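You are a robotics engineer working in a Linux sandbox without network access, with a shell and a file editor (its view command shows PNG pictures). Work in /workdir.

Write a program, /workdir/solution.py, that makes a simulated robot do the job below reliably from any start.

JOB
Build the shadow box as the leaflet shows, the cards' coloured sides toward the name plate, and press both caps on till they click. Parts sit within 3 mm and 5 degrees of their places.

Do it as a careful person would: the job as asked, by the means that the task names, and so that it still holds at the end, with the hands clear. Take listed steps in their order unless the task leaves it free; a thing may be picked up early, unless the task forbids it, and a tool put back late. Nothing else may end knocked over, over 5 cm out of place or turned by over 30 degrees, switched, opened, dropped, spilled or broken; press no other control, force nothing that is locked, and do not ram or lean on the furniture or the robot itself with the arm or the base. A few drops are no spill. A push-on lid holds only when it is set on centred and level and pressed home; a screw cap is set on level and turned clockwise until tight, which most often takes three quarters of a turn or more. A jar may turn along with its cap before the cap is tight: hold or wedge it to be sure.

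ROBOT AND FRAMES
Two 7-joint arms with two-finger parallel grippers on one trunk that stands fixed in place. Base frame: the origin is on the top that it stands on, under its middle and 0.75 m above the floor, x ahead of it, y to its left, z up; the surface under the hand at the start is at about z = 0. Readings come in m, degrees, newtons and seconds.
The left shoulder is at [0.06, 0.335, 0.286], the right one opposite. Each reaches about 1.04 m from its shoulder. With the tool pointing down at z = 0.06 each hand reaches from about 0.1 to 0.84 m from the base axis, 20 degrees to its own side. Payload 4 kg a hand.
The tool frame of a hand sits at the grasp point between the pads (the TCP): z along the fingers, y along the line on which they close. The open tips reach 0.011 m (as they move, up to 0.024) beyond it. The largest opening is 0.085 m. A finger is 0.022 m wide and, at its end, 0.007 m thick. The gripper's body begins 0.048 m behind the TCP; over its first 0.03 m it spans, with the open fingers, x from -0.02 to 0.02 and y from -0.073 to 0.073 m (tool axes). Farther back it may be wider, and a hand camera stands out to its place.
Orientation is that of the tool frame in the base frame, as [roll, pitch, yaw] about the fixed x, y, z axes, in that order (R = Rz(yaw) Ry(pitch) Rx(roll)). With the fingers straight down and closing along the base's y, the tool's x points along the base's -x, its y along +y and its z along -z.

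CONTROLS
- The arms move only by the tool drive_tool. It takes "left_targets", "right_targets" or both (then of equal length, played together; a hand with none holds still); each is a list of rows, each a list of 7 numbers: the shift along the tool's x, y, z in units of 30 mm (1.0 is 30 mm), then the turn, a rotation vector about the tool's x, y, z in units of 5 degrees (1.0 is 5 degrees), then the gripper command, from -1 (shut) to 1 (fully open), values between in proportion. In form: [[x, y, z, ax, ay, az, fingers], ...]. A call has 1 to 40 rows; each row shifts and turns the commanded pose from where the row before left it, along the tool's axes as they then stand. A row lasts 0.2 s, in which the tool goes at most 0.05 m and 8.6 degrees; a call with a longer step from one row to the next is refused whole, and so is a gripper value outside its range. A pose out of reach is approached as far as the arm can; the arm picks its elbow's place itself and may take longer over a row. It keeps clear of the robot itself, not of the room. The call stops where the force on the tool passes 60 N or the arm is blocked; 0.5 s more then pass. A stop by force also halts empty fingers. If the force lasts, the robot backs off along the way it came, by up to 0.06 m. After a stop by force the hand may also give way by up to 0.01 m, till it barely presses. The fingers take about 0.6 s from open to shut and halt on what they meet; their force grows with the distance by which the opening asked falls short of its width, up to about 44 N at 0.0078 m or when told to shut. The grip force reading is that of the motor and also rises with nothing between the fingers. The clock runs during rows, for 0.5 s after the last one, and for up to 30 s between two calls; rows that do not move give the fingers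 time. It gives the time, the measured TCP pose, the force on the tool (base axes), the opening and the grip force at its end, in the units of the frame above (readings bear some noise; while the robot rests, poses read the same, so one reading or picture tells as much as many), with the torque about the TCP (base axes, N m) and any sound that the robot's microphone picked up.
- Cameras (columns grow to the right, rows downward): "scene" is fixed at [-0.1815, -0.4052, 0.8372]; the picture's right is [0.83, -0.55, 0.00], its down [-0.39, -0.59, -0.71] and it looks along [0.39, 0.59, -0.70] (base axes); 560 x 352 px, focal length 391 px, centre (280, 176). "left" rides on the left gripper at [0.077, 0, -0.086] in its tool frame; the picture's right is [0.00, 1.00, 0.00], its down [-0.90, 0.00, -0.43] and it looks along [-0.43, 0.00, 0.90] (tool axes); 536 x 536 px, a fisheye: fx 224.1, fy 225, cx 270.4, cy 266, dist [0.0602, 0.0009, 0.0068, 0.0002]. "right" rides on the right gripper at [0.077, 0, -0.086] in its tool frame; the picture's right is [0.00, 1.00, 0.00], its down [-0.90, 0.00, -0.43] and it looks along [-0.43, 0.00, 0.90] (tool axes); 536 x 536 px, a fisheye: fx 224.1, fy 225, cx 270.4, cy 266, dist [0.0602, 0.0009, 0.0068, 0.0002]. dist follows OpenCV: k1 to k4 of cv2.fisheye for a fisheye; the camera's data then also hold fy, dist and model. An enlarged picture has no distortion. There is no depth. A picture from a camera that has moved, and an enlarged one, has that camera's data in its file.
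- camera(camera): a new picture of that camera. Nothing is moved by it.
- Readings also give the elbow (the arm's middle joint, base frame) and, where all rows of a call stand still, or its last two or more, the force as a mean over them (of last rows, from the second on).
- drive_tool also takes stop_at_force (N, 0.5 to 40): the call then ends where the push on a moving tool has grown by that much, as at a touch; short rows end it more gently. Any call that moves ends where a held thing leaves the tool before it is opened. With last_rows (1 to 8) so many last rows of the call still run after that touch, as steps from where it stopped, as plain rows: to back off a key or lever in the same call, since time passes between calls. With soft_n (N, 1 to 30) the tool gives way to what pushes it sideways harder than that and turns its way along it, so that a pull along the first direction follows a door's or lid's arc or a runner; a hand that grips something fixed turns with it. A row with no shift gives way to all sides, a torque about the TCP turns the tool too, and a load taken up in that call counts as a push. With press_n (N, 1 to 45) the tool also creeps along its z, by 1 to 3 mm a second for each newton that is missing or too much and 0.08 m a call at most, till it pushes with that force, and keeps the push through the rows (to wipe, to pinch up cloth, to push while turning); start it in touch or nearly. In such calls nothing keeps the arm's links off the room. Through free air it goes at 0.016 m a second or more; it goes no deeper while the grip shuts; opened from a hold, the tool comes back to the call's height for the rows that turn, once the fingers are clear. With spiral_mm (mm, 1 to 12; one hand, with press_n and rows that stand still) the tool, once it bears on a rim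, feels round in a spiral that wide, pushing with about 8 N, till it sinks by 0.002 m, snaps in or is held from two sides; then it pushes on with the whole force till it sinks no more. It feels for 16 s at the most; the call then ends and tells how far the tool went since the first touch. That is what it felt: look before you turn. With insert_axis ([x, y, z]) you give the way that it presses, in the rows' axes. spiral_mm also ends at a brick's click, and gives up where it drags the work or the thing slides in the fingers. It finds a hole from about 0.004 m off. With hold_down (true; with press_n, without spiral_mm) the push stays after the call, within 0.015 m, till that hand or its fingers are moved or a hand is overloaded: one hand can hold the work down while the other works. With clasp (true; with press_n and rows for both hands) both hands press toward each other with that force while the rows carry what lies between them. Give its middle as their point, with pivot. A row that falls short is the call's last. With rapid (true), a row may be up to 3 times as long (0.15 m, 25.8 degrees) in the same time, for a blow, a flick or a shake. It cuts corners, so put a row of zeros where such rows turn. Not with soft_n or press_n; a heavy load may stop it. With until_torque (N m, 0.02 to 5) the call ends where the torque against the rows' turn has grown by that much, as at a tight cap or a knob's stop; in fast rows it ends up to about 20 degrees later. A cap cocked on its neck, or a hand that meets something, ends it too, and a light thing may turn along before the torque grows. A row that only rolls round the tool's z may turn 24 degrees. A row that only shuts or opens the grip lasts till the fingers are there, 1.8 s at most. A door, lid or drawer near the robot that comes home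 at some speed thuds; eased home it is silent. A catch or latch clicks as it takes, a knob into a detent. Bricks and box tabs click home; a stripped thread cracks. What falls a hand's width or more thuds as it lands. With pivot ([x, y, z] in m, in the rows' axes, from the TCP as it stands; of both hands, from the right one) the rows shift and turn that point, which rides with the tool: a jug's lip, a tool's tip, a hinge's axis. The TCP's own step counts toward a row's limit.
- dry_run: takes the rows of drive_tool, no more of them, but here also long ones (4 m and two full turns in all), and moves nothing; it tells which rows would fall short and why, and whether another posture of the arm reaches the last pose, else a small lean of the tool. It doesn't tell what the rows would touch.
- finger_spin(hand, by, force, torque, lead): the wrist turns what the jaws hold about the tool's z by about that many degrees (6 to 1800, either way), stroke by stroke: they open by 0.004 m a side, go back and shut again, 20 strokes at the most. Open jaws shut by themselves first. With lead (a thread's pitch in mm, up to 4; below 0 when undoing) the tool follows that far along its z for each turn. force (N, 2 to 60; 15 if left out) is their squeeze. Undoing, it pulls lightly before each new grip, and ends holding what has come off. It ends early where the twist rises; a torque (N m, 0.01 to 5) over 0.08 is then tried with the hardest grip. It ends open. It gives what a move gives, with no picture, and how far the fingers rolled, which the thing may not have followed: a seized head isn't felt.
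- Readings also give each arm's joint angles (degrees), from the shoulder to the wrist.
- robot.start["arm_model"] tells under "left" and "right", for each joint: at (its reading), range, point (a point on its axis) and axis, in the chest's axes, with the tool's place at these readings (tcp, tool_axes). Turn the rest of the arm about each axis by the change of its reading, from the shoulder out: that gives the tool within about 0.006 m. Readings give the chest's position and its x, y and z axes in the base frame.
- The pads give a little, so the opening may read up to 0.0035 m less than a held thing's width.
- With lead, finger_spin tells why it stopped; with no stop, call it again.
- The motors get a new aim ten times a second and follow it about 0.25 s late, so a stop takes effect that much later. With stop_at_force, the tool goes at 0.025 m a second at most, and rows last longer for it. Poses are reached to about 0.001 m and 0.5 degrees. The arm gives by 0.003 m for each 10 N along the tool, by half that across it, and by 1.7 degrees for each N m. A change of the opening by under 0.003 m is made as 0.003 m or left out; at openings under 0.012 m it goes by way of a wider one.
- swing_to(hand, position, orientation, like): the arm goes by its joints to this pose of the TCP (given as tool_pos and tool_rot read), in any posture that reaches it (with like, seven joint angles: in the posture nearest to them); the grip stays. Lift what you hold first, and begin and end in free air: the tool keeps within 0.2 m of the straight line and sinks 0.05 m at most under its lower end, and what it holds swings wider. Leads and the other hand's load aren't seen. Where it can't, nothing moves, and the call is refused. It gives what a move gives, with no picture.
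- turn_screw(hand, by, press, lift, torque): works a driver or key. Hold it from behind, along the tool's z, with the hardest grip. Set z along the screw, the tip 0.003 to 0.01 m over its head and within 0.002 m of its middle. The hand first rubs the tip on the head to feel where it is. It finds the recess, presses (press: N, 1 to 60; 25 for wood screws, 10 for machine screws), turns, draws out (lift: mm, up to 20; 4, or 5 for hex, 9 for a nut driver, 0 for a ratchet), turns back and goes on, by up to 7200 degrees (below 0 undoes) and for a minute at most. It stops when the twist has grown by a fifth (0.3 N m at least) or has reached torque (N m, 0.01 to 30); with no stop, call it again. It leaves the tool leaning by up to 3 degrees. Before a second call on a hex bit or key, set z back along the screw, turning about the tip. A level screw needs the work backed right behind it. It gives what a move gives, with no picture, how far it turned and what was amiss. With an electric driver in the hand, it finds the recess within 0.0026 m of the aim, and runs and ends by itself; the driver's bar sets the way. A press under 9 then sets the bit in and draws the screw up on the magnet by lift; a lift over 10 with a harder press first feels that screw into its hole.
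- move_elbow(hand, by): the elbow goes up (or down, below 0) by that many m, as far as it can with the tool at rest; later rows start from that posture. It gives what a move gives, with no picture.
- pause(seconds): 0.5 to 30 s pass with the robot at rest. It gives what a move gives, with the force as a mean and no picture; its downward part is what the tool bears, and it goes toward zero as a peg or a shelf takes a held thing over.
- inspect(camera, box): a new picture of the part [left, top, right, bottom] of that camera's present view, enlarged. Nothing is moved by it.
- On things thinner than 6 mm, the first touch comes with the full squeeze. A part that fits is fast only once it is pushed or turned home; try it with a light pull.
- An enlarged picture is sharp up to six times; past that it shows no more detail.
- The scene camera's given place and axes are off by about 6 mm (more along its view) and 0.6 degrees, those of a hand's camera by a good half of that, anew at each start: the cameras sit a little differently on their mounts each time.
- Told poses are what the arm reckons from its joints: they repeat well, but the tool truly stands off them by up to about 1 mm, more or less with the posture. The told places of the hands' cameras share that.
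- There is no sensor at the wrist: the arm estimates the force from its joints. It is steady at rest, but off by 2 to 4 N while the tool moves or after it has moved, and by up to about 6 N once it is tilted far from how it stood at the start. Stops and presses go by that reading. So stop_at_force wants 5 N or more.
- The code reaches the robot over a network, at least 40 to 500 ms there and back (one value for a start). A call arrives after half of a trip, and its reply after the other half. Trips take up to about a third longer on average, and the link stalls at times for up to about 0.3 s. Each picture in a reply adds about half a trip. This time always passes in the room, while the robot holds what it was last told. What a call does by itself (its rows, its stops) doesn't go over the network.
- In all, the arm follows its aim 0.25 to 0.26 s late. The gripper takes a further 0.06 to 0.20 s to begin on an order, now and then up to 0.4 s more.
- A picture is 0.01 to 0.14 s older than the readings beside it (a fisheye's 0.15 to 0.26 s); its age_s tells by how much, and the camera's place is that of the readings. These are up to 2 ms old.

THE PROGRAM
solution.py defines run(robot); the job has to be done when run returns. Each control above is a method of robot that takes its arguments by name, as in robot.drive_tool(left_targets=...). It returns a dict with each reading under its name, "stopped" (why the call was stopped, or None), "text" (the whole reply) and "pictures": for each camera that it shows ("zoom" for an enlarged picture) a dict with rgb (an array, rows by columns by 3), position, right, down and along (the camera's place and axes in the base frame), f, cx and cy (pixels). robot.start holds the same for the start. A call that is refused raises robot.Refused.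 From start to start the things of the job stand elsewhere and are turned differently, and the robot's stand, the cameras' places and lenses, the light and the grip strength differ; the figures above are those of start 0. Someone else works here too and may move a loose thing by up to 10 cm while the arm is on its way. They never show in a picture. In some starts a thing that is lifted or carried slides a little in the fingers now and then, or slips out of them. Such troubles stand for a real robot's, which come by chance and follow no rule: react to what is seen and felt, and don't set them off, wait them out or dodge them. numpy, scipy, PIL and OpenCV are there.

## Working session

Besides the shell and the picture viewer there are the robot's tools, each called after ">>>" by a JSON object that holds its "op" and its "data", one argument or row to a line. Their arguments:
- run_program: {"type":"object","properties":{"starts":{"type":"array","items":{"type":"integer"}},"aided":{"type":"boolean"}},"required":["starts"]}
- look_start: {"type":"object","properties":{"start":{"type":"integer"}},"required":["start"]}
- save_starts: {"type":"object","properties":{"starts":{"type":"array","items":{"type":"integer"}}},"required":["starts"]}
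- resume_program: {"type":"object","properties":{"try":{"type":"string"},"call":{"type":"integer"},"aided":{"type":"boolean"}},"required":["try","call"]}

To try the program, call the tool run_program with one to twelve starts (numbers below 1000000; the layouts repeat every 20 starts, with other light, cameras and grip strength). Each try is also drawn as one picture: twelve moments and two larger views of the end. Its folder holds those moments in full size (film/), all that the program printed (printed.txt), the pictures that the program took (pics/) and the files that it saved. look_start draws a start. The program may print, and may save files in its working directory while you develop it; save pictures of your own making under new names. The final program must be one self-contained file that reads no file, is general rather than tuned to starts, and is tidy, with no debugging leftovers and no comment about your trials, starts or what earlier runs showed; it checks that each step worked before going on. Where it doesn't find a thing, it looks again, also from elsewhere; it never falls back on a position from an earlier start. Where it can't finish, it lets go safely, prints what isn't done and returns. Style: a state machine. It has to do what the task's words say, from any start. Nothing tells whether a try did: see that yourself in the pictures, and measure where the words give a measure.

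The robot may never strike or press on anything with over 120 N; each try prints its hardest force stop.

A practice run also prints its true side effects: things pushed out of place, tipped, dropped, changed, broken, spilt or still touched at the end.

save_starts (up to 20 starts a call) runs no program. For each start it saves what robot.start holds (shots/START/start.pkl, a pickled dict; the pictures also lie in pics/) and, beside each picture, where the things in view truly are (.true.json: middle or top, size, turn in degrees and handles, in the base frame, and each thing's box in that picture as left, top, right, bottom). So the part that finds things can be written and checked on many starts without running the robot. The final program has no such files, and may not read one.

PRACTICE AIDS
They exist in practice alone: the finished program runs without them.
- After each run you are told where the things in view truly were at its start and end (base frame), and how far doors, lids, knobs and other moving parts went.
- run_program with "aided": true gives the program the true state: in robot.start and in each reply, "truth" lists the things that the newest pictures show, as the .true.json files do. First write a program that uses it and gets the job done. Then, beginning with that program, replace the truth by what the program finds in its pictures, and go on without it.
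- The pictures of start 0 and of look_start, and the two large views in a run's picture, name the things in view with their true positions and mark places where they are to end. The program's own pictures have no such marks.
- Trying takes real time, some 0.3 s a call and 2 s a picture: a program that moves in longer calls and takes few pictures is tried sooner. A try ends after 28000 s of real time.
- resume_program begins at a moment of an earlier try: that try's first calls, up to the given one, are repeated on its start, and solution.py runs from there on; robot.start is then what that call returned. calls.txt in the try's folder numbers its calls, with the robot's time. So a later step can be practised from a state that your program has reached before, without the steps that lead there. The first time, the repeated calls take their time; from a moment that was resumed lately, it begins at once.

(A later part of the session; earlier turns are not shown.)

```bash
cd /workdir && cat src/60_job.py
```

```text
# ------------------------------------------------------------------ the job

TABLE = (0.05, 0.6, -0.6, 0.65)
PATIENCE = 7
LOOKOUTS = [(0.3, -0.27), (0.27, 0.0), (0.32, 0.3), (0.3, -0.45), (0.3, 0.5)]


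class Job:
    """The state machine. Each state is a method that gives the next state, or raises Trouble."""

    def __init__(self, robot):
        self.robot, self.room, readings = robot, Room(), dict(robot.start)
        self.hands = left, right = [Hand(robot, side, readings, self.room) for side in ("left", "right")]
        left.other, right.other = right, left
        self.cards, self.roof = [Card(name) for name in CARD_NAMES], Roof()
        self.caps = first, second = Cap("first cap"), Cap("second cap")
        first.twin, second.twin = second, first
        self.frame = self.stand = self.plan = None
        self.stand_places = {}
        self.at_seat = False

    @property
    def open_parts(self):
        return [part for part in (*self.cards, self.roof, *self.caps) if not part.fitted]

    @property
    def part(self):
        return self.open_parts[0]

    @property
    def target(self):
        return self.frame @ self.plan.seat

    @property
    def holding(self):
        return self.part.held is not None and self.plan.hand.gap > self.part.width / 2

    def run(self):
        state = self.next_part
        while state is not None:
            try:
                step(state)
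                state = state()
            except (Trouble, self.robot.Refused) as trouble:
                note(traceback.format_exc())
                state = self.setback(trouble, self.draw_back if self.holding else self.look_again)
        self.wind_up()

    def setback(self, reason, remedy):
        """Gives the state that mends a failed step, or None once the part has failed too often."""
        print(f"{self.part.name}: {reason}")
        self.part.troubles += 1
        return remedy if self.part.troubles <= PATIENCE else None

    def next_part(self):
        if not self.open_parts:
            return None
        if self.frame is None:
            return self.find_frame
        if not all(hand.calibrated for hand in self.hands):
            return self.calibrate
        if self.part.pose is None:
            return {Card: self.find_cards, Roof: self.find_roof, Cap: self.find_caps}[type(self.part)]
        return self.reach

    # Finding things

    def watch(self, spot, distance, sight=-Z, spread=25 * DEG):
        """Brings a hand to where its camera sees a spot, that of the spot's side if it can. Gives the hand, or None."""
        for hand in self.hands[::1 if spot[1] > 0.15 else -1]:
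            hand.other.park()
            with contextlib.suppress(Trouble):
                hand.visit(hand.vantages(spot, distance, sight, spread))
                return hand
        return None

    def overviews(self, first):
        """Brings a hand to one lookout after another, beginning with the nearest to y = first. Yields the hand and the spot."""
        for x, y in sorted(LOOKOUTS, key=lambda spot: abs(spot[1] - first)):
            spot = np.array([x, y, 0.0])
            hand = self.watch(spot, 0.5)
            if hand is not None:
                yield hand, spot

    def find_frame(self):
        for hand, _ in self.overviews(0.0):
            for _, guess in search(hand.look(), FRAME_LAYERS, np.arange(0, 360, 4) * DEG, TABLE, count=3):
                seen = lock_frame(hand.look(apply(guess, FRAME_BOX * [1.15, 1.15, 1])), guess, (0, np.pi))
                if seen is not None:
                    self.frame = levelled(seen, 0)
                    return self.next_part
        raise Trouble("the frame is nowhere to be seen")

    def calibrate(self):
        """Looks at the frame from several sides, and finds from that how the camera sits on the hand."""
        hand = min(self.hands, key=lambda hand: (hand.calibrated, hand.parked))
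        hand.other.park()
        tools, sightings = [], []
        for sight in ((0, 0, -1), (0.3, 0, -1), (-0.15, 0.3, -1), (-0.15, -0.3, -1)):
            places = hand.vantages(self.frame[:3, 3] + WALL_TOP * Z, 0.27, np.array(sight), 15 * DEG)
            places.sort(key=lambda T: sum(apart(T, tool)[1] < 65 * DEG for tool in tools))
            with contextlib.suppress(Trouble):
                hand.visit(places)
                seen = lock_frame(hand.look(apply(self.frame, FRAME_BOX)), self.frame)
                if seen is not None:
                    tools.append(hand.tool)
                    sightings.append(inv(hand.tool @ hand.camera) @ seen)
                    hand.camera, self.frame = solve_mount(hand.told_camera, self.frame, tools, sightings)
        if len(tools) < 3:
            return self.setback(f"the {hand.side} camera doesn't see the frame well", self.find_frame)
        hand.calibrated = True
        return self.next_part

    def stand_guesses(self, cards):
        """Where the stand may be: first where it was seen last, then wherever a lookout shows its like."""
        if self.stand is not None:
            yield self.stand
        places = [self.stand_places[card] for card in cards if card in self.stand_places]
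        layers = stand_layers(places or np.arange(-3, 4) * STAND_PITCH)
        for hand, _ in self.overviews(0.3):
            hits = search(hand.look(), layers, np.arange(0, 360, 2) * DEG, TABLE, count=40)
            _, guess = max(hits, key=lambda hit: (apart(hit[1], self.frame)[0] > 0.16, hit[0]))
            view = hand.look(apply(raised(guess, STAND_TOP), STAND_BOX * 1.25))
            yaws = yaw_of(guess) + np.arange(-8, 9) * DEG
            yield raised(search(view, layers, yaws, around(guess, 0.2), cell=2 * MM)[0][1], STAND_TOP)

    def survey(self, stand):
        """Looks at the stand from two sides, and closely at each card on it. Gives what `read_card` tells of each."""
        views, readings = [], []
        for lean in (0.22, -0.22):
            hand = self.watch(stand[:3, 3], 0.28, lean * stand[:3, 1] - Z, 12 * DEG)
            if hand is None:
                return []
            views.append(hand.look(apply(stand, STAND_BOX)))
        for T in standing_cards(views, stand):
            close = hand.look([T[:3, 3]])
            facings = [read_card([close] + views, T @ turn(Z, yaw), 3 * MM) for yaw in (0, np.pi)]
            readings.append({name: min((facing[name] for facing in facings), key=lambda reading: reading[0]) for name in CARD_NAMES})
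            note("edge", untwist(inv(stand) @ T) * S6, np.array([m for m, _ in readings[-1].values()]))
        return readings

    def find_cards(self):
        """Finds the cards that are left on the stand: their places, their colours and the way they face."""
        cards = [card for card in self.cards if not card.fitted]
        for stand in self.stand_guesses(cards):
            readings = [[reading[card.colour] for card in cards] for reading in self.survey(stand)]
            misses = np.reshape([miss + 0.5 * (not in_stand(T)) for row in readings for miss, T in row], (-1, len(cards)))
            found = {cards[column]: readings[row][column][1]
                     for row, column in zip(*linear_sum_assignment(np.minimum(misses, 3))) if misses[row, column] < 3}
            if cards[0] in found:
                for card in cards:
                    card.pose = found.get(card)
                self.stand, self.stand_places = stand, {card: (inv(stand) @ T)[1, 3] for card, T in found.items()}
                self.room.parts_end = max(stand[0, 3] + 0.15, self.frame[0, 3] + 0.1)
                return self.reach
        raise Trouble("it isn't on the stand")

    def seek_roof(self, rest, first):
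        """The pose of the roof, which rests at about that height."""
        for hand, _ in self.overviews(first):
            for _, guess in search(hand.look(), roof_layers(rest), np.arange(0, 180, 4) * DEG, TABLE, count=3):
                guess = raised(guess, rest)
                seen = lock_roof(hand.look(apply(guess, ROOF_RIM * 1.3)), guess)
                if seen is not None:
                    return seen
        raise Trouble("the roof is nowhere to be seen")

    def find_roof(self):
        self.roof.pose = self.seek_roof(ROOF_REST, -0.3)
        return self.reach

    def find_roofed_frame(self):
        seen = levelled(self.seek_roof(WALL_TOP, self.frame[1, 3]), 0)
        self.frame = min((seen, seen @ turn(Z, np.pi)), key=lambda T: apart(T, self.frame)[1])
        return self.next_part

    def find_caps(self):
        caps = [cap for cap in self.caps if not cap.fitted]
        for hand, middle in self.overviews(-0.3):
            view = hand.look(middle + box_corners((-0.22, -0.26, 0), (0.22, 0.26, 0)))
            spots = [T[:3, 3] for score, T in search(view, CAP_LAYERS, [0], TABLE, count=8, cell=1.5 * MM)
                     if score > 0.22 and not covered(view, self.frame, T[:3, 3])]
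            board = lock_board(view, shift(*spots[0])) if spots else None
            found = []
            for spot in spots[:4]:
                if len(found) < len(caps) and all(np.linalg.norm((T[:3, 3] - spot)[:2]) > 15 * MM for T in found):
                    hand = self.watch(spot, 0.3, spread=35 * DEG)
                    T = hand and lock_cap(hand.look(spot + 2.4 * CAP_BOX * [1, 1, 0.4]), spot, 0.0 if board is None else yaw_of(board))
                    found += [] if T is None else [T]
            note('caps', [untwist(T) * S6 for T in found])
            for cap, T in itertools.zip_longest(caps, sorted(found, key=tilt_of)):
                cap.pose, cap.clutter = T, np.zeros((0, 3)) if board is None else apply(board, board_outline(Z)[:, :3])
            if found:
                return self.reach
        raise Trouble("it is nowhere to be seen")

    # Bringing a part to the frame

    def reach(self):
        """Brings a hand over the next part, in a posture from which it can carry the part all the way."""
        part = self.part
        self.room.parts_end = max(self.room.parts_end, part.pose[0, 3] + 0.04)
        for plan in make_plans(self.hands, part, self.frame):
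            hand = plan.hand
            hand.other.park()
            hand.opening = part.opening
            with contextlib.suppress(Trouble):
                hand.travel(part.lift(0.04) @ part.pose @ plan.grip, plan.joints)
                if hand.in_reach(plan.route(self.frame)):
                    self.plan = plan
                    return self.pick
            note('refused')
            part.refused.add(plan.key)
        raise Trouble("no hand can carry it to its place")

    def pick(self):
        part, plan, hand = self.part, self.plan, self.plan.hand
        hand.set_opening(part.opening)
        part.pose = part.seen_near(hand, part.pose)
        if part.pose is None:
            raise Trouble("it isn't where it was")
        grasp = part.pose @ plan.grip
        hand.settle(part.lift(0.02) @ grasp, [(0, 0, finger_reach(0))])
        if hand.move(part.lift(-0.02) @ hand.aim, speed=0.02, stop_at_force=8):
            if apart(hand.tool, grasp)[0] > 3.5 * MM:
                part.refused.add(plan.key)
                raise Trouble("something is in the fingers' way")
            hand.go(part.lift(1.5 * MM) @ hand.aim)
        held = inv(hand.tool) @ part.pose
        hand.set_opening(0)
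        note('gap', hand.gap)
        if not part.width / 2 < hand.gap < part.width + 2 * MM:
            raise Trouble("the fingers missed it")
        part.held = held
        hand.go(part.lift(0.03) @ hand.aim, speed=0.06, rest=0)
        hand.go(plan.over(part.pose, part.up) @ inv(held), rest=0)
        return self.carry

    def carry(self):
        plan, hand = self.plan, self.plan.hand
        hand.go(*plan.way(hand.aim @ inv(plan.grip), plan.hover(self.frame) @ inv(self.part.held) @ inv(plan.grip)))
        return self.line_up

    def line_up(self):
        """Measures the frame and the part in the fingers afresh, and brings the part right over its seat."""
        part, plan, hand = self.part, self.plan, self.plan.hand
        if not self.holding:
            raise Trouble("it has slipped out")
        frame = part.frame_seen(hand, self.frame, plan.seat)
        if frame is None:
            return self.setback("the frame isn't where it was", self.follow_frame)
        self.frame = frame
        held = part.seen_in(hand)
        if held is None:
            raise Trouble("it doesn't show in the fingers")
        part.held, self.at_seat = held, True
        hand.go(plan.over(self.target) @ inv(held), speed=0.1, rest=0)
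        return {Card: self.insert_card, Roof: self.lay_roof, Cap: self.set_cap}[type(part)]

    # Fitting it

    def lower_to(self, height, speed, force=7):
        """Lowers the held part till it is that far above its seat, or till it touches. Gives how far short it stays."""
        hand = self.plan.hand

        def short():
            return (hand.tool @ self.part.held)[2, 3] - self.target[2, 3] - height

        hand.move(raised(hand.aim, -short()), speed=speed, stop_at_force=force)
        note('short', short() * 1e3)
        if not self.holding:
            raise Trouble("it has slipped out")
        return short()

    def swung(self):
        """Whether the part has turned in the fingers, as it does when it catches on something."""
        before, now = self.part.held, self.part.seen_lowered(self.plan.hand)
        if now is not None and apart(before, now)[1] > 2.5 * DEG:
            self.part.held = now
        return now is None or self.part.held is now

    def insert_card(self):
        card, hand, mouth = self.part, self.plan.hand, WALL_TOP - FLOOR
        hand.settle(raised(self.target, mouth + 10 * MM) @ inv(card.held), apply(card.held, CARD_CORNERS[::2]))
        if self.lower_to(mouth - 14 * MM, 0.025) > 3 * MM or self.swung():
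            raise Trouble("it catches on the mouth of its slot")
        if all(self.lower_to(self.plan.let_go_height + 1.5 * MM, 0.1, force) > 12 * MM for force in (7, 12)):
            raise Trouble("it sticks in its slot")
        return self.let_go

    def lay_roof(self):
        roof, hand = self.part, self.plan.hand
        holes = [(x, 0, 0) for x in (-PIN_X, PIN_X)]
        hand.settle(raised(self.target, PIN_TOP - WALL_TOP + 8 * MM) @ inv(roof.held), apply(roof.held, holes))
        if self.lower_to(1 * MM, 0.015) > 3 * MM or self.swung():
            raise Trouble("it catches on a pin")
        return self.let_go

    def set_cap(self):
        cap, hand = self.part, self.plan.hand
        hand.heard = hand.other.heard = ""
        hand.settle(raised(self.target, PIN_TOP - ROOF_TOP + 8 * MM) @ inv(cap.held), [cap.held[:3, 3]])
        if self.lower_to(2.5 * MM, 0.01) > 3 * MM:
            hand.press(6, 1 * MM, spiral_mm=4, insert_axis=(-Z @ hand.aim[:3, :3]).tolist())
            if self.lower_to(2.5 * MM, 0.01) > 3 * MM:
                raise Trouble("it catches on its pin")
        return self.let_go

    def let_go(self):
        part, hand = self.part, self.plan.hand
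        hand.set_opening(part.loose)
        part.held = None
        hand.go(raised(hand.aim, 0.05))
        hand.set_opening(part.opening)
        return self.check_seat

    def check_seat(self):
        """Looks whether the part sits in its place, from elsewhere if need be. One that sits awry is taken up again."""
        part, self.at_seat = self.part, False
        seen = part.seen_placed(self.plan.hand, self.target)
        for distance in (0.2, 0.26):
            if seen is None:
                hand = self.watch(self.target[:3, 3], distance, spread=35 * DEG)
                seen = hand and part.seen_placed(hand, self.target)
        if seen is None:
            raise Trouble("it isn't in its place")
        if not part.sits(seen, self.target):
            part.pose, part.opening = seen, part.loose
            return self.setback("it sits awry", self.reach)
        if isinstance(part, Cap):
            return self.press_cap
        part.fitted = True
        return self.next_part

    def press_cap(self):
        """Presses the cap home with the shut fingertips, harder and harder till it clicks."""
        cap, crown, self.at_seat = self.part, apply(self.target, CAP_HEIGHT * Z), True
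        choices = []
        for hand, heading, lean in itertools.product(self.hands, np.arange(12) * 30 * DEG, np.array([0, 10, -10]) * DEG):
            T = tips_at(crown, heading, lean)
            strain = hand.strain([raised(T, 0.05), T], hand.obstacles(False))[0]
            choices.append((strain + 3 * abs(lean) + hand.parked + 0.1 * apart(hand.aim, T)[1], hand, T))
        _, hand, T = min(choices, key=lambda choice: choice[0])
        hand.other.park()
        hand.opening = 0.0
        hand.travel(raised(T, 0.03))
        seen = cap.seen_near(hand, self.target)
        if seen is None or not cap.sits(seen, self.target):
            raise Trouble("it isn't on its pin")
        for force in (15, 25, 35):
            hand.settle(raised(T, 8 * MM), [(0, 0, finger_reach(0))])
            hand.move(raised(hand.aim, -10 * MM), speed=0.01, stop_at_force=6)
            hand.press(force, 12 * MM)
            note('press', force, hand.heard)
            if "snap" in hand.heard + hand.other.heard:
                hand.go(raised(T, 0.03))
                cap.twin.seats = [seat for seat in cap.twin.seats if seat[0, 3] * self.plan.seat[0, 3] < 0]
                cap.fitted, cap.pose, self.at_seat = True, None, False
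                return self.next_part
        raise Trouble("it doesn't click")

    # Recovering and ending

    def lift_clear(self):
        hand = self.plan.hand
        lowest = apply(hand.aim @ self.part.held, self.part.corners)[:, 2].min()
        hand.go(raised(hand.aim, max(0.0, CARRY_HEIGHT - lowest)), speed=0.08)

    def draw_back(self):
        """Lifts the held part clear, to try again."""
        self.lift_clear()
        return self.carry

    def look_again(self):
        """With nothing in the fingers: takes the hands up and forgets where the part was."""
        part = self.part
        part.pose = part.held = None
        for hand in self.hands:
            if hand.opening < part.loose:
                hand.set_opening(part.loose)
            hand.rise()
        return self.check_seat if self.at_seat else self.next_part

    def follow_frame(self):
        """Finds the frame anew. A card leaves the camera its view; the roof or a cap is put back first."""
        if isinstance(self.part, Card):
            seen = lock_frame(self.plan.hand.look(), self.frame)
            self.frame = self.frame if seen is None else levelled(seen, 0)
            return self.carry
        self.put_back()
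        return self.find_roofed_frame if self.roof.fitted else self.find_frame

    def put_back(self):
        part, plan, hand = self.part, self.plan, self.plan.hand
        self.lift_clear()
        hand.go(*plan.way(hand.aim @ inv(plan.grip), plan.over(part.pose, part.up) @ inv(part.held) @ inv(plan.grip), back=True))
        hand.move(part.lift(MM) @ part.pose @ inv(part.held), speed=0.1, stop_at_force=7)
        hand.set_opening(part.opening)
        part.held, self.at_seat = None, False

    def wind_up(self):
        """Sets down what is still held, takes the hands clear and tells what is left undone."""
        if self.open_parts and self.holding:
            with contextlib.suppress(Trouble, self.robot.Refused):
                self.put_back()
        for hand in self.hands:
            with contextlib.suppress(self.robot.Refused):
                if self.open_parts:
                    hand.set_opening(max(hand.opening, self.part.opening))
                hand.rise()
        if self.open_parts:
            print("Not fitted:", ", ".join(part.name for part in self.open_parts))
        else:
            print("The shadow box is built, and both caps have clicked.")


def run(robot):
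    Job(robot).run()
```

```bash
cd /workdir && cat src/10_geometry.py src/20_view.py src/30_edges.py src/40_parts.py
```

```text
import contextlib
import itertools

import cv2
import numpy as np
from scipy import ndimage
from scipy.optimize import least_squares, linear_sum_assignment
from scipy.spatial.transform import Rotation

MM = 0.001
DEG = np.pi / 180
X, Y, Z = np.eye(3)


# ------------------------------------------------------------------ geometry

def pose(rotation=None, position=(0, 0, 0)):
    T = np.eye(4)
    if rotation is not None:
        T[:3, :3] = rotation
    T[:3, 3] = position
    return T


def shift(x=0.0, y=0.0, z=0.0):
    return pose(None, (x, y, z))


def turn(axis, angle):
    return pose(cv2.Rodrigues(np.asarray(axis, float) * angle)[0])


def twist(v):
    """The pose made of a shift v[:3] and a rotation vector v[3:]."""
    return pose(cv2.Rodrigues(np.asarray(v[3:], float))[0], v[:3])


def untwist(T):
    return np.r_[T[:3, 3], Rotation.from_matrix(T[:3, :3]).as_rotvec()]


def inv(T):
    return pose(T[:3, :3].T, -T[:3, :3].T @ T[:3, 3])


def apply(T, points):
    return np.asarray(points, float) @ T[:3, :3].T + T[:3, 3]


def flat(x, y, z, yaw):
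    return shift(x, y, z) @ turn(Z, yaw)


def yaw_of(T):
    return np.arctan2(T[1, 0], T[0, 0])


def tilt_of(T):
    return np.arccos(np.clip(T[2, 2], -1, 1))


def levelled(T, z):
    return flat(T[0, 3], T[1, 3], z, yaw_of(T))


def raised(T, height):
    return shift(z=height) @ T


def at_height(T, z):
    return raised(T, z - T[2, 3])


def apart(A, B):
    """Distance and angle between two poses."""
    v = untwist(inv(A) @ B)
    return np.linalg.norm(v[:3]), np.linalg.norm(v[3:])


def between(start, goal, step, turn_step):
    """Evenly spaced poses on the straight way from start to goal, goal included."""
    distance, angle = apart(start, goal)
    count = int(max(1, np.ceil(distance / step), np.ceil(angle / turn_step)))
    v = untwist(inv(start) @ goal)
    return [start @ twist(v * (i + 1) / count) for i in range(count)]


def wrap(angle):
    return (angle + np.pi) % (2 * np.pi) - np.pi


def unit(v):
    return v / (np.linalg.norm(v, axis=-1, keepdims=True) + 1e-12)


def box_corners(low, high):
    return np.array([[x, y, z] for x in (low[0], high[0]) for y in (low[1], high[1]) for z in (low[2], high[2])])


FINGERS_DOWN = turn(X, np.pi)


# ------------------------------------------------------------------ pictures

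class View:
    """A picture and the camera that took it. For a hand's camera, `tool` and `gap` tell where the fingers are."""

    def __init__(self, picture, camera=None, tool=None, gap=0.0):
        rgb = np.asarray(picture["rgb"], np.float32)
        self.image = np.dstack([rgb, rgb.min(2)])
        axes = np.column_stack([picture["right"], picture["down"], picture["along"]])
        self.pose = pose(Rotation.from_matrix(axes).as_matrix(), picture["position"]) if camera is None else camera
        self.tool, self.gap = tool, gap
        self.focal = np.array([picture["f"], picture.get("fy", picture["f"])])
        self.centre = np.array([picture["cx"], picture["cy"]]) - 0.5
        self.dist = picture.get("dist")
        self.size = np.array(rgb.shape[1::-1])

    @property
    def eye(self):
        return self.pose[:3, 3]

    def pixels(self, local):
        """Pixels of points given in the camera's axes."""
        if self.dist is None:
            return self.centre + self.focal * local[..., :2] / np.maximum(local[..., 2:], 1e-4)
        radius = np.linalg.norm(local[..., :2], axis=-1, keepdims=True) + 1e-12
        angle = np.arctan2(radius, local[..., 2:])
        bent = angle * (1 + sum(k * angle ** (2 * i + 2) for i, k in enumerate(self.dist)))
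        return self.centre + self.focal * local[..., :2] * bent / radius

    def directions(self, pixels):
        """Rays through pixels, in the camera's axes."""
        plane = (np.asarray(pixels, float) - self.centre) / self.focal
        if self.dist is None:
            return unit(np.concatenate([plane, np.ones_like(plane[..., :1])], -1))
        bent = np.linalg.norm(plane, axis=-1, keepdims=True) + 1e-12
        angle = bent
        for _ in range(12):
            angle = (angle + bent / (1 + sum(k * angle ** (2 * i + 2) for i, k in enumerate(self.dist)))) / 2
        return np.concatenate([plane / bent * np.sin(angle), np.cos(angle)], -1)

    def project(self, points):
        return self.pixels(apply(inv(self.pose), points))

    def on_level(self, pixels, z):
        """Where the rays through pixels meet the height z."""
        rays = self.directions(pixels) @ self.pose[:3, :3].T
        return self.eye + rays * (z - self.eye[2]) / np.minimum(rays[..., 2:], -1e-3)

    def inside(self, pixels, margin=1):
        return np.all((pixels >= margin) & (pixels <= self.size - 1 - margin), axis=-1)

    def sample(self, pixels, image=None):
        image = self.image if image is None else image
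        where = [pixels[..., 1], pixels[..., 0]]
        if image.ndim == 2:
            return ndimage.map_coordinates(image, where, order=1, mode="nearest")
        return np.stack([self.sample(pixels, image[..., c]) for c in range(image.shape[2])], -1)

    def colours(self, points):
        return self.sample(self.project(points))[..., :3]

    def shows(self, points):
        """Which points lie within the picture and not behind the hand's own fingers."""
        local = apply(inv(self.pose), points)
        seen = self.inside(self.pixels(local), 3) & (unit(local)[..., 2] > (0.1 if self.dist is None else 0.45))
        if self.tool is not None:
            eye, points = apply(inv(self.tool), self.eye), apply(inv(self.tool), points)
            share = (eye[0] - 13 * MM) / np.maximum(eye[0] - points[..., 0], 1e-6)
            crossing = eye + (points - eye) * np.minimum(share, 10)[..., None]
            behind_tips = finger_reach(self.gap) + 3 * MM - crossing[..., 2]
            sideways = np.abs(crossing[..., 1])
            beside = sideways > self.gap / 2 + 10 * MM + 0.8 * behind_tips
            through = 1.3 * sideways < self.gap / 2 + 0.15 * np.maximum(behind_tips - 40 * MM, 0)
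            seen &= (share > 1) | (behind_tips < 0) | beside | (through & (behind_tips < 74 * MM))
        return seen

    def tones(self):
        """Maps of what the picture's pixels look like, measured against the table's grey."""
        rgb = cv2.GaussianBlur(self.image[..., :3], (0, 0), 0.7)
        brightness = rgb.mean(2)
        plain = (np.ptp(rgb, axis=2) < 0.3 * brightness) & (brightness > 70) & (rgb.max(2) < 250)
        grey = np.median(rgb[plain], 0) if plain.mean() > 0.02 else np.full(3, 170.0)
        red, green, blue = np.moveaxis(rgb / grey, 2, 0) + 0.02
        level = (red + green + blue) / 3
        yellowish = ramp(green / red, 0.62, 0.70) * ramp(green / red, 1.08, 1.0) * ramp(level, 0.2, 0.35)
        vivid = ramp(1 - np.minimum(np.minimum(red, green), blue) / np.maximum(np.maximum(red, green), blue), 0.14, 0.28)
        white = self.image[..., 3] / grey.mean()
        return {"dark": ramp(level, 0.75, 0.6) * (1 - vivid),
                "pale": ramp(level, 0.6, 0.75) * (1 - vivid),
                "vivid": vivid * ramp(level, 0.1, 0.25),
                "wood": yellowish * ramp(blue / red, 0.86, 0.74),
                "gold": ramp(green / red, 0.62, 0.70) * ramp(green / red, 1.2, 1.1) * ramp(blue / green, 0.72, 0.54),
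                "line": ramp(cv2.morphologyEx(white, cv2.MORPH_TOPHAT, np.ones((5, 5))), 0.05, 0.35)}


def ramp(value, zero, one):
    return np.clip((value - zero) / (one - zero), 0, 1)


def finger_reach(gap):
    """How far the fingertips stand beyond the TCP at an opening."""
    return 24 * MM - 13 * MM * (gap / 0.085) ** 2


def around(T, half):
    return T[0, 3] - half, T[0, 3] + half, T[1, 3] - half, T[1, 3] + half


def search(view, layers, yaws, area, count=1, cell=2.5 * MM):
    """The best places for a thing that stands level, as (score, pose) pairs.

    Each layer is (height, tone, weight, rectangles); a rectangle is (x0, x1, y0, y1) in the thing's axes. The score is
    the weighted mean of the tones over the rectangles.
    """
    tones = view.tones()
    xs, ys = np.arange(area[0], area[1], cell), np.arange(area[2], area[3], cell)
    grid = np.stack(np.meshgrid(xs, ys), -1)
    half = int(max(np.hypot(max(map(abs, r[:2])), max(map(abs, r[2:]))) for layer in layers for r in layer[3]) / cell) + 2
    fine = (np.arange(3 * (2 * half + 1)) - 3 * half - 1) * cell / 3
    plans = []
    for z, tone, weight, rectangles in layers:
        points = np.dstack([grid, np.full(grid.shape[:2], z)])
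        plan = np.where(view.shows(points), view.sample(view.project(points), tones[tone]), 0.25)
        stencil = sum(np.outer((fine >= y0) & (fine <= y1), (fine >= x0) & (fine <= x1)) for x0, x1, y0, y1 in rectangles)
        stencil = cv2.resize((stencil > 0).astype(np.float32), (2 * half + 1,) * 2, interpolation=cv2.INTER_AREA)
        plans.append((plan.astype(np.float32), stencil * weight / stencil.sum()))
    best, best_yaw = np.full(grid.shape[:2], -np.inf), np.zeros(grid.shape[:2])
    for yaw in yaws:
        spin = cv2.getRotationMatrix2D((half, half), -np.degrees(yaw), 1)
        score = sum(cv2.filter2D(plan, -1, cv2.warpAffine(stencil, spin, stencil.shape), borderType=cv2.BORDER_CONSTANT)
                    for plan, stencil in plans)
        best_yaw[score > best] = yaw
        best = np.maximum(best, score)
    found = []
    for _ in range(count):
        row, column = np.unravel_index(best.argmax(), best.shape)
        found.append((best[row, column], flat(xs[column], ys[row], 0, best_yaw[row, column])))
        best[np.linalg.norm(grid - grid[row, column], axis=-1) < 14 * MM] = -np.inf
    return found


# ------------------------------------------------------------------ fitting outlines to pictures

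# Colour steps across an edge, as weights on red, green, blue and the least of the three.
DARKER = np.array([-1.0, -1.0, -1.0, 0.0]) / 3
BLUER = np.array([0.0, 0.0, 1.0, 0.0])
LESS_WARM = np.array([-0.7, -0.3, 1.0, 0.0])
LESS_WHITE = np.array([0.0, 0.0, 0.0, -1.0])
ANY_STEP = np.zeros(4)


def edge(start, end, outward, step, spacing=3 * MM, trim=1 * MM):
    """Points on a straight edge, as rows of place, tangent, outward direction and the colour step outward."""
    start, end = np.array(start, float), np.array(end, float)
    length = np.linalg.norm(end - start)
    count = max(2, int((length - 2 * trim) / spacing) + 1)
    places = start + np.outer(np.linspace(trim, length - trim, count), unit(end - start))
    return np.hstack([places, np.tile(np.r_[unit(end - start), outward, step], (count, 1))])


def ring(centre, radius, step, count=20):
    """Points on a level circle, in the form that `edge` gives."""
    angle = np.arange(count) * 2 * np.pi / count
    outward = np.column_stack([np.cos(angle), np.sin(angle), 0 * angle])
    return np.hstack([centre + radius * outward, np.cross(Z, outward), outward, np.tile(step, (count, 1))])


def box_outline(low, high, eye, step, spacing, trim=1 * MM):
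    """The silhouette of a box, in the form that `edge` gives."""
    bounds, axes, edges = np.array([low, high], float), np.eye(3), []
    for along, (i, j) in itertools.product(range(3), itertools.product((0, 1), repeat=2)):
        a, b = (along + 1) % 3, (along + 2) % 3
        normals = (2 * i - 1) * axes[a], (2 * j - 1) * axes[b]
        start = bounds[0, along] * axes[along] + bounds[i, a] * axes[a] + bounds[j, b] * axes[b]
        facing = [normal @ (eye - start) > 0 for normal in normals]
        length = bounds[1, along] - bounds[0, along]
        if facing[0] != facing[1]:
            edges.append(edge(start, start + length * axes[along], normals[facing.index(False)], step,
                              min(spacing, length / 40), min(trim, length / 4)))
    return np.vstack(edges)


def find_edges(view, T, edges, reach, least=2.5):
    """Searches across each edge point, up to `reach` metres. Gives the pixels found, the normals and a mask."""
    places = apply(T, edges[:, :3])
    pixels = view.project(places)
    tangent = unit(view.project(places + 0.2 * MM * edges[:, 3:6] @ T[:3, :3].T) - pixels)
    normal = tangent[:, ::-1] * [1, -1]
    outward = view.project(places + 0.2 * MM * edges[:, 6:9] @ T[:3, :3].T) - pixels
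    normal *= np.where(np.sum(normal * outward, -1) < 0, -1, 1)[:, None]
    span = np.clip(reach * view.focal[0] / np.linalg.norm(places - view.eye, axis=1), 1.5, 40)
    steps = np.arange(-np.ceil(span.max()) - 4, np.ceil(span.max()) + 4.1, 0.5)
    line = pixels[:, None] + steps[:, None] * normal[:, None]
    profile = np.mean([view.sample(line + side * tangent[:, None]) for side in (-1.5, 0, 1.5)], 0)
    slope = 2 * ndimage.gaussian_filter1d(profile, 1.8, axis=1, order=1)
    signed = np.any(edges[:, 9:] != 0, axis=1)[:, None]
    strength = np.where(signed, np.einsum("nsc,nc->ns", slope, edges[:, 9:]), np.sqrt(np.mean(slope ** 2, -1)))
    left, middle, right = strength[:, :-2], strength[:, 1:-1], strength[:, 2:]
    offset = steps[1:-1] / span[:, None]
    merit = np.where((middle >= left) & (middle > right) & (np.abs(offset) <= 1), middle * (1 - 0.5 * offset ** 2), 0)
    rows, best = np.arange(len(edges)), merit.argmax(1)
    a, b, c = left[rows, best], middle[rows, best], right[rows, best]
    across = steps[best + 1] + 0.25 * np.clip((a - c) / np.minimum(a - 2 * b + c, -1e-6), -1, 1)
    found = pixels + across[:, None] * normal
    return found, normal, (merit[rows, best] > least) & view.inside(found, 3)


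def fit_outline(views, outline, start, slack, reaches, hidden=None, least=2.5):
    """Moves a thing from `start` till its outline lies on the pictures' edges.

    outline(eye) gives the edges seen from a place in the thing's axes. slack is the expected error of start along
    and about its own axes, 0 where it is known. hidden(view, points) marks points that can't be seen.
    Gives the pose and the share of its visible outline that was found where it belongs.
    """
    slack = np.array(slack, float)
    free = np.flatnonzero(slack)
    change, share = np.zeros(6), 0.0
    for reach in reaches:
        T, matches, expected = start @ twist(change), [], 0
        for view in views:
            edges = outline(apply(inv(T), view.eye))
            places = apply(T, edges[:, :3])
            seen = view.shows(places)
            if hidden is not None:
                seen &= ~hidden(view, places)
            if seen.any():
                found, normal, good = find_edges(view, T, edges[seen], reach, least)
                scale = np.linalg.norm(places[seen] - view.eye, axis=1) / view.focal[0]
                matches.append((view, edges[seen][good, :3], found[good], normal[good], scale[good]))
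                expected += seen.sum()
        if sum(len(match[1]) for match in matches) < 8:
            return T, 0.0

        def misses(v):
            moved = start @ twist(v)
            return np.concatenate([np.sum((view.project(apply(moved, places)) - found) * normal, -1) * scale
                                   for view, places, found, normal, scale in matches])

        pixel = np.concatenate([match[4] for match in matches])
        tolerance = np.maximum(reach / 4, 0.4 * pixel)
        for _ in range(5):
            miss = misses(change)
            jacobian = np.column_stack([(misses(change + 1e-5 * np.eye(6)[i]) - miss) / 1e-5 for i in free])
            weight = 1 / (1 + (miss / tolerance) ** 2) / (3 * tolerance) ** 2
            normal_matrix = jacobian.T @ (jacobian * weight[:, None]) + np.diag(slack[free] ** -2)
            change[free] -= np.linalg.solve(normal_matrix, jacobian.T @ (weight * miss) + change[free] / slack[free] ** 2)
        share = np.sum(np.abs(misses(change)) < 2 * tolerance) / expected
    return start @ twist(change), share


# ------------------------------------------------------------------ the frame
# Its axes: x across the walls, y from the name plate to the back, the origin on the table between the pins.

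WALL_TOP, FLOOR, PIN_TOP = 126.5 * MM, 15.4 * MM, 142.5 * MM
WALL_OUT, WALL_END, APRON = 98 * MM, 72 * MM, 94.1 * MM
RIB_IN, RIB_OUT, RIB_HALF, RIB_END = 74.6 * MM, 80.8 * MM, 6.42 * MM, 70.85 * MM
SLOT_PITCH, PIN_X = 19 * MM, 89.5 * MM
RIB_SPANS = [(max(y - RIB_HALF, -RIB_END), min(y + RIB_HALF, RIB_END)) for y in (np.arange(8) - 3.5) * SLOT_PITCH]
RIB_SPANS[0], RIB_SPANS[-1] = (-RIB_END, RIB_SPANS[0][1]), (RIB_SPANS[-1][0], RIB_END)
FRAME_BOX = box_corners((-0.106, -0.082, 0.11), (0.106, 0.082, 0.14))
FRAME_LAYERS = [
    (WALL_TOP, "dark", 0.35, [(-0.096, -0.084, -0.07, 0.07), (0.084, 0.096, -0.07, 0.07)]),
    (WALL_TOP, "wood", 0.45, [(x - 0.003, x + 0.003, *span) for x in (-0.0777, 0.0777) for span in RIB_SPANS]),
    (WALL_TOP, "wood", -0.3, [(x - 0.003, x + 0.003, y - 0.002, y + 0.002)
                              for x in (-0.079, 0.079) for y in (np.arange(7) - 3) * SLOT_PITCH]),
    (FLOOR, "wood", 0.2, [(-0.042, 0.042, -0.09, -0.073)])]


def frame_outline(eye):
    edges = []
    for side in (-1, 1):
        x = side * X
        if side * eye[0] < WALL_OUT:
            edges += [edge((side * WALL_OUT, end * 0.02, WALL_TOP), (side * WALL_OUT, end * 0.07, WALL_TOP), x, ANY_STEP, 5 * MM)
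                      for end in (-1, 1)]
        edges += [edge((side * 0.083, end * WALL_END, WALL_TOP), (side * 0.097, end * WALL_END, WALL_TOP), end * Y, ANY_STEP)
                  for end in (-1, 1) if end * eye[1] < WALL_END]
        inner, outer = side * RIB_IN, side * RIB_OUT
        for near, far in RIB_SPANS:
            edges += [edge((outer, near, WALL_TOP), (outer, far, WALL_TOP), x, DARKER, 4 * MM, 2 * MM),
                      edge((inner, near, WALL_TOP), (inner, far, WALL_TOP), -x, DARKER, 8 * MM, 3 * MM),
                      edge((inner, near, WALL_TOP), (outer, near, WALL_TOP), -Y, DARKER, trim=2 * MM),
                      edge((inner, far, WALL_TOP), (outer, far, WALL_TOP), Y, DARKER, trim=2 * MM)]
        edges.append(ring(np.array([side * PIN_X, 0, PIN_TOP]), 2 * MM, DARKER, 8))
    return np.vstack(edges)


def covered(view, frame, point):
    """Whether the frame stands on the line of sight to a point."""
    local = apply(inv(frame), np.linspace(point, view.eye, 60))
    return bool(np.any(np.all(np.abs(local) < (WALL_OUT + 0.01, APRON + 0.005, PIN_TOP + 0.015), axis=1)))


def slot_pose(index):
    """Where the middle of a card's top edge belongs; slot 0 is at the back."""
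    return shift(y=(3 - index) * SLOT_PITCH, z=FLOOR + CARD_HEIGHT)


def lock_frame(view, guess, spins=(0,)):
    """The frame's pose with all six freedoms, from a guess that may be a rib's width off; None where no frame fits."""
    def fit(T):
        return fit_outline([view], frame_outline, T, [8 * MM] * 3 + [0.6 * DEG] * 2 + [3 * DEG], np.array([5, 3, 1.5, 0.8, 0.5]) * MM)

    fits = [fit(guess)]
    if fits[0][1] < 0.88:
        yaws = yaw_of(guess) + np.add.outer(spins, np.arange(-12, 13, 2) * DEG).ravel()
        fits += [fit(T) for _, T in search(view, FRAME_LAYERS, yaws, around(guess, 0.16), 3, 2 * MM)]
    T, share = max(fits, key=lambda fitted: fitted[1])
    return T if share > 0.55 else None


def solve_mount(told, frame, tools, sightings):
    """The camera's pose on the tool and the frame's pose that agree best with the frame's poses as the camera saw them."""
    top = shift(z=WALL_TOP)

    def unpack(v):
        return told @ twist(v[:6]), frame @ flat(v[6], v[7], 0, v[8])

    def misses(v):
        camera, placed = unpack(v)
        seen = [untwist(inv(placed @ top) @ tool @ camera @ sighting @ top) / np.repeat([0.5 * MM, 0.1 * DEG], 3)
                for tool, sighting in zip(tools, sightings)]
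        return np.concatenate(seen + [v[:6] / np.repeat([4 * MM, 0.4 * DEG], 3)])

    return unpack(least_squares(misses, np.zeros(9), x_scale=MM).x)
```

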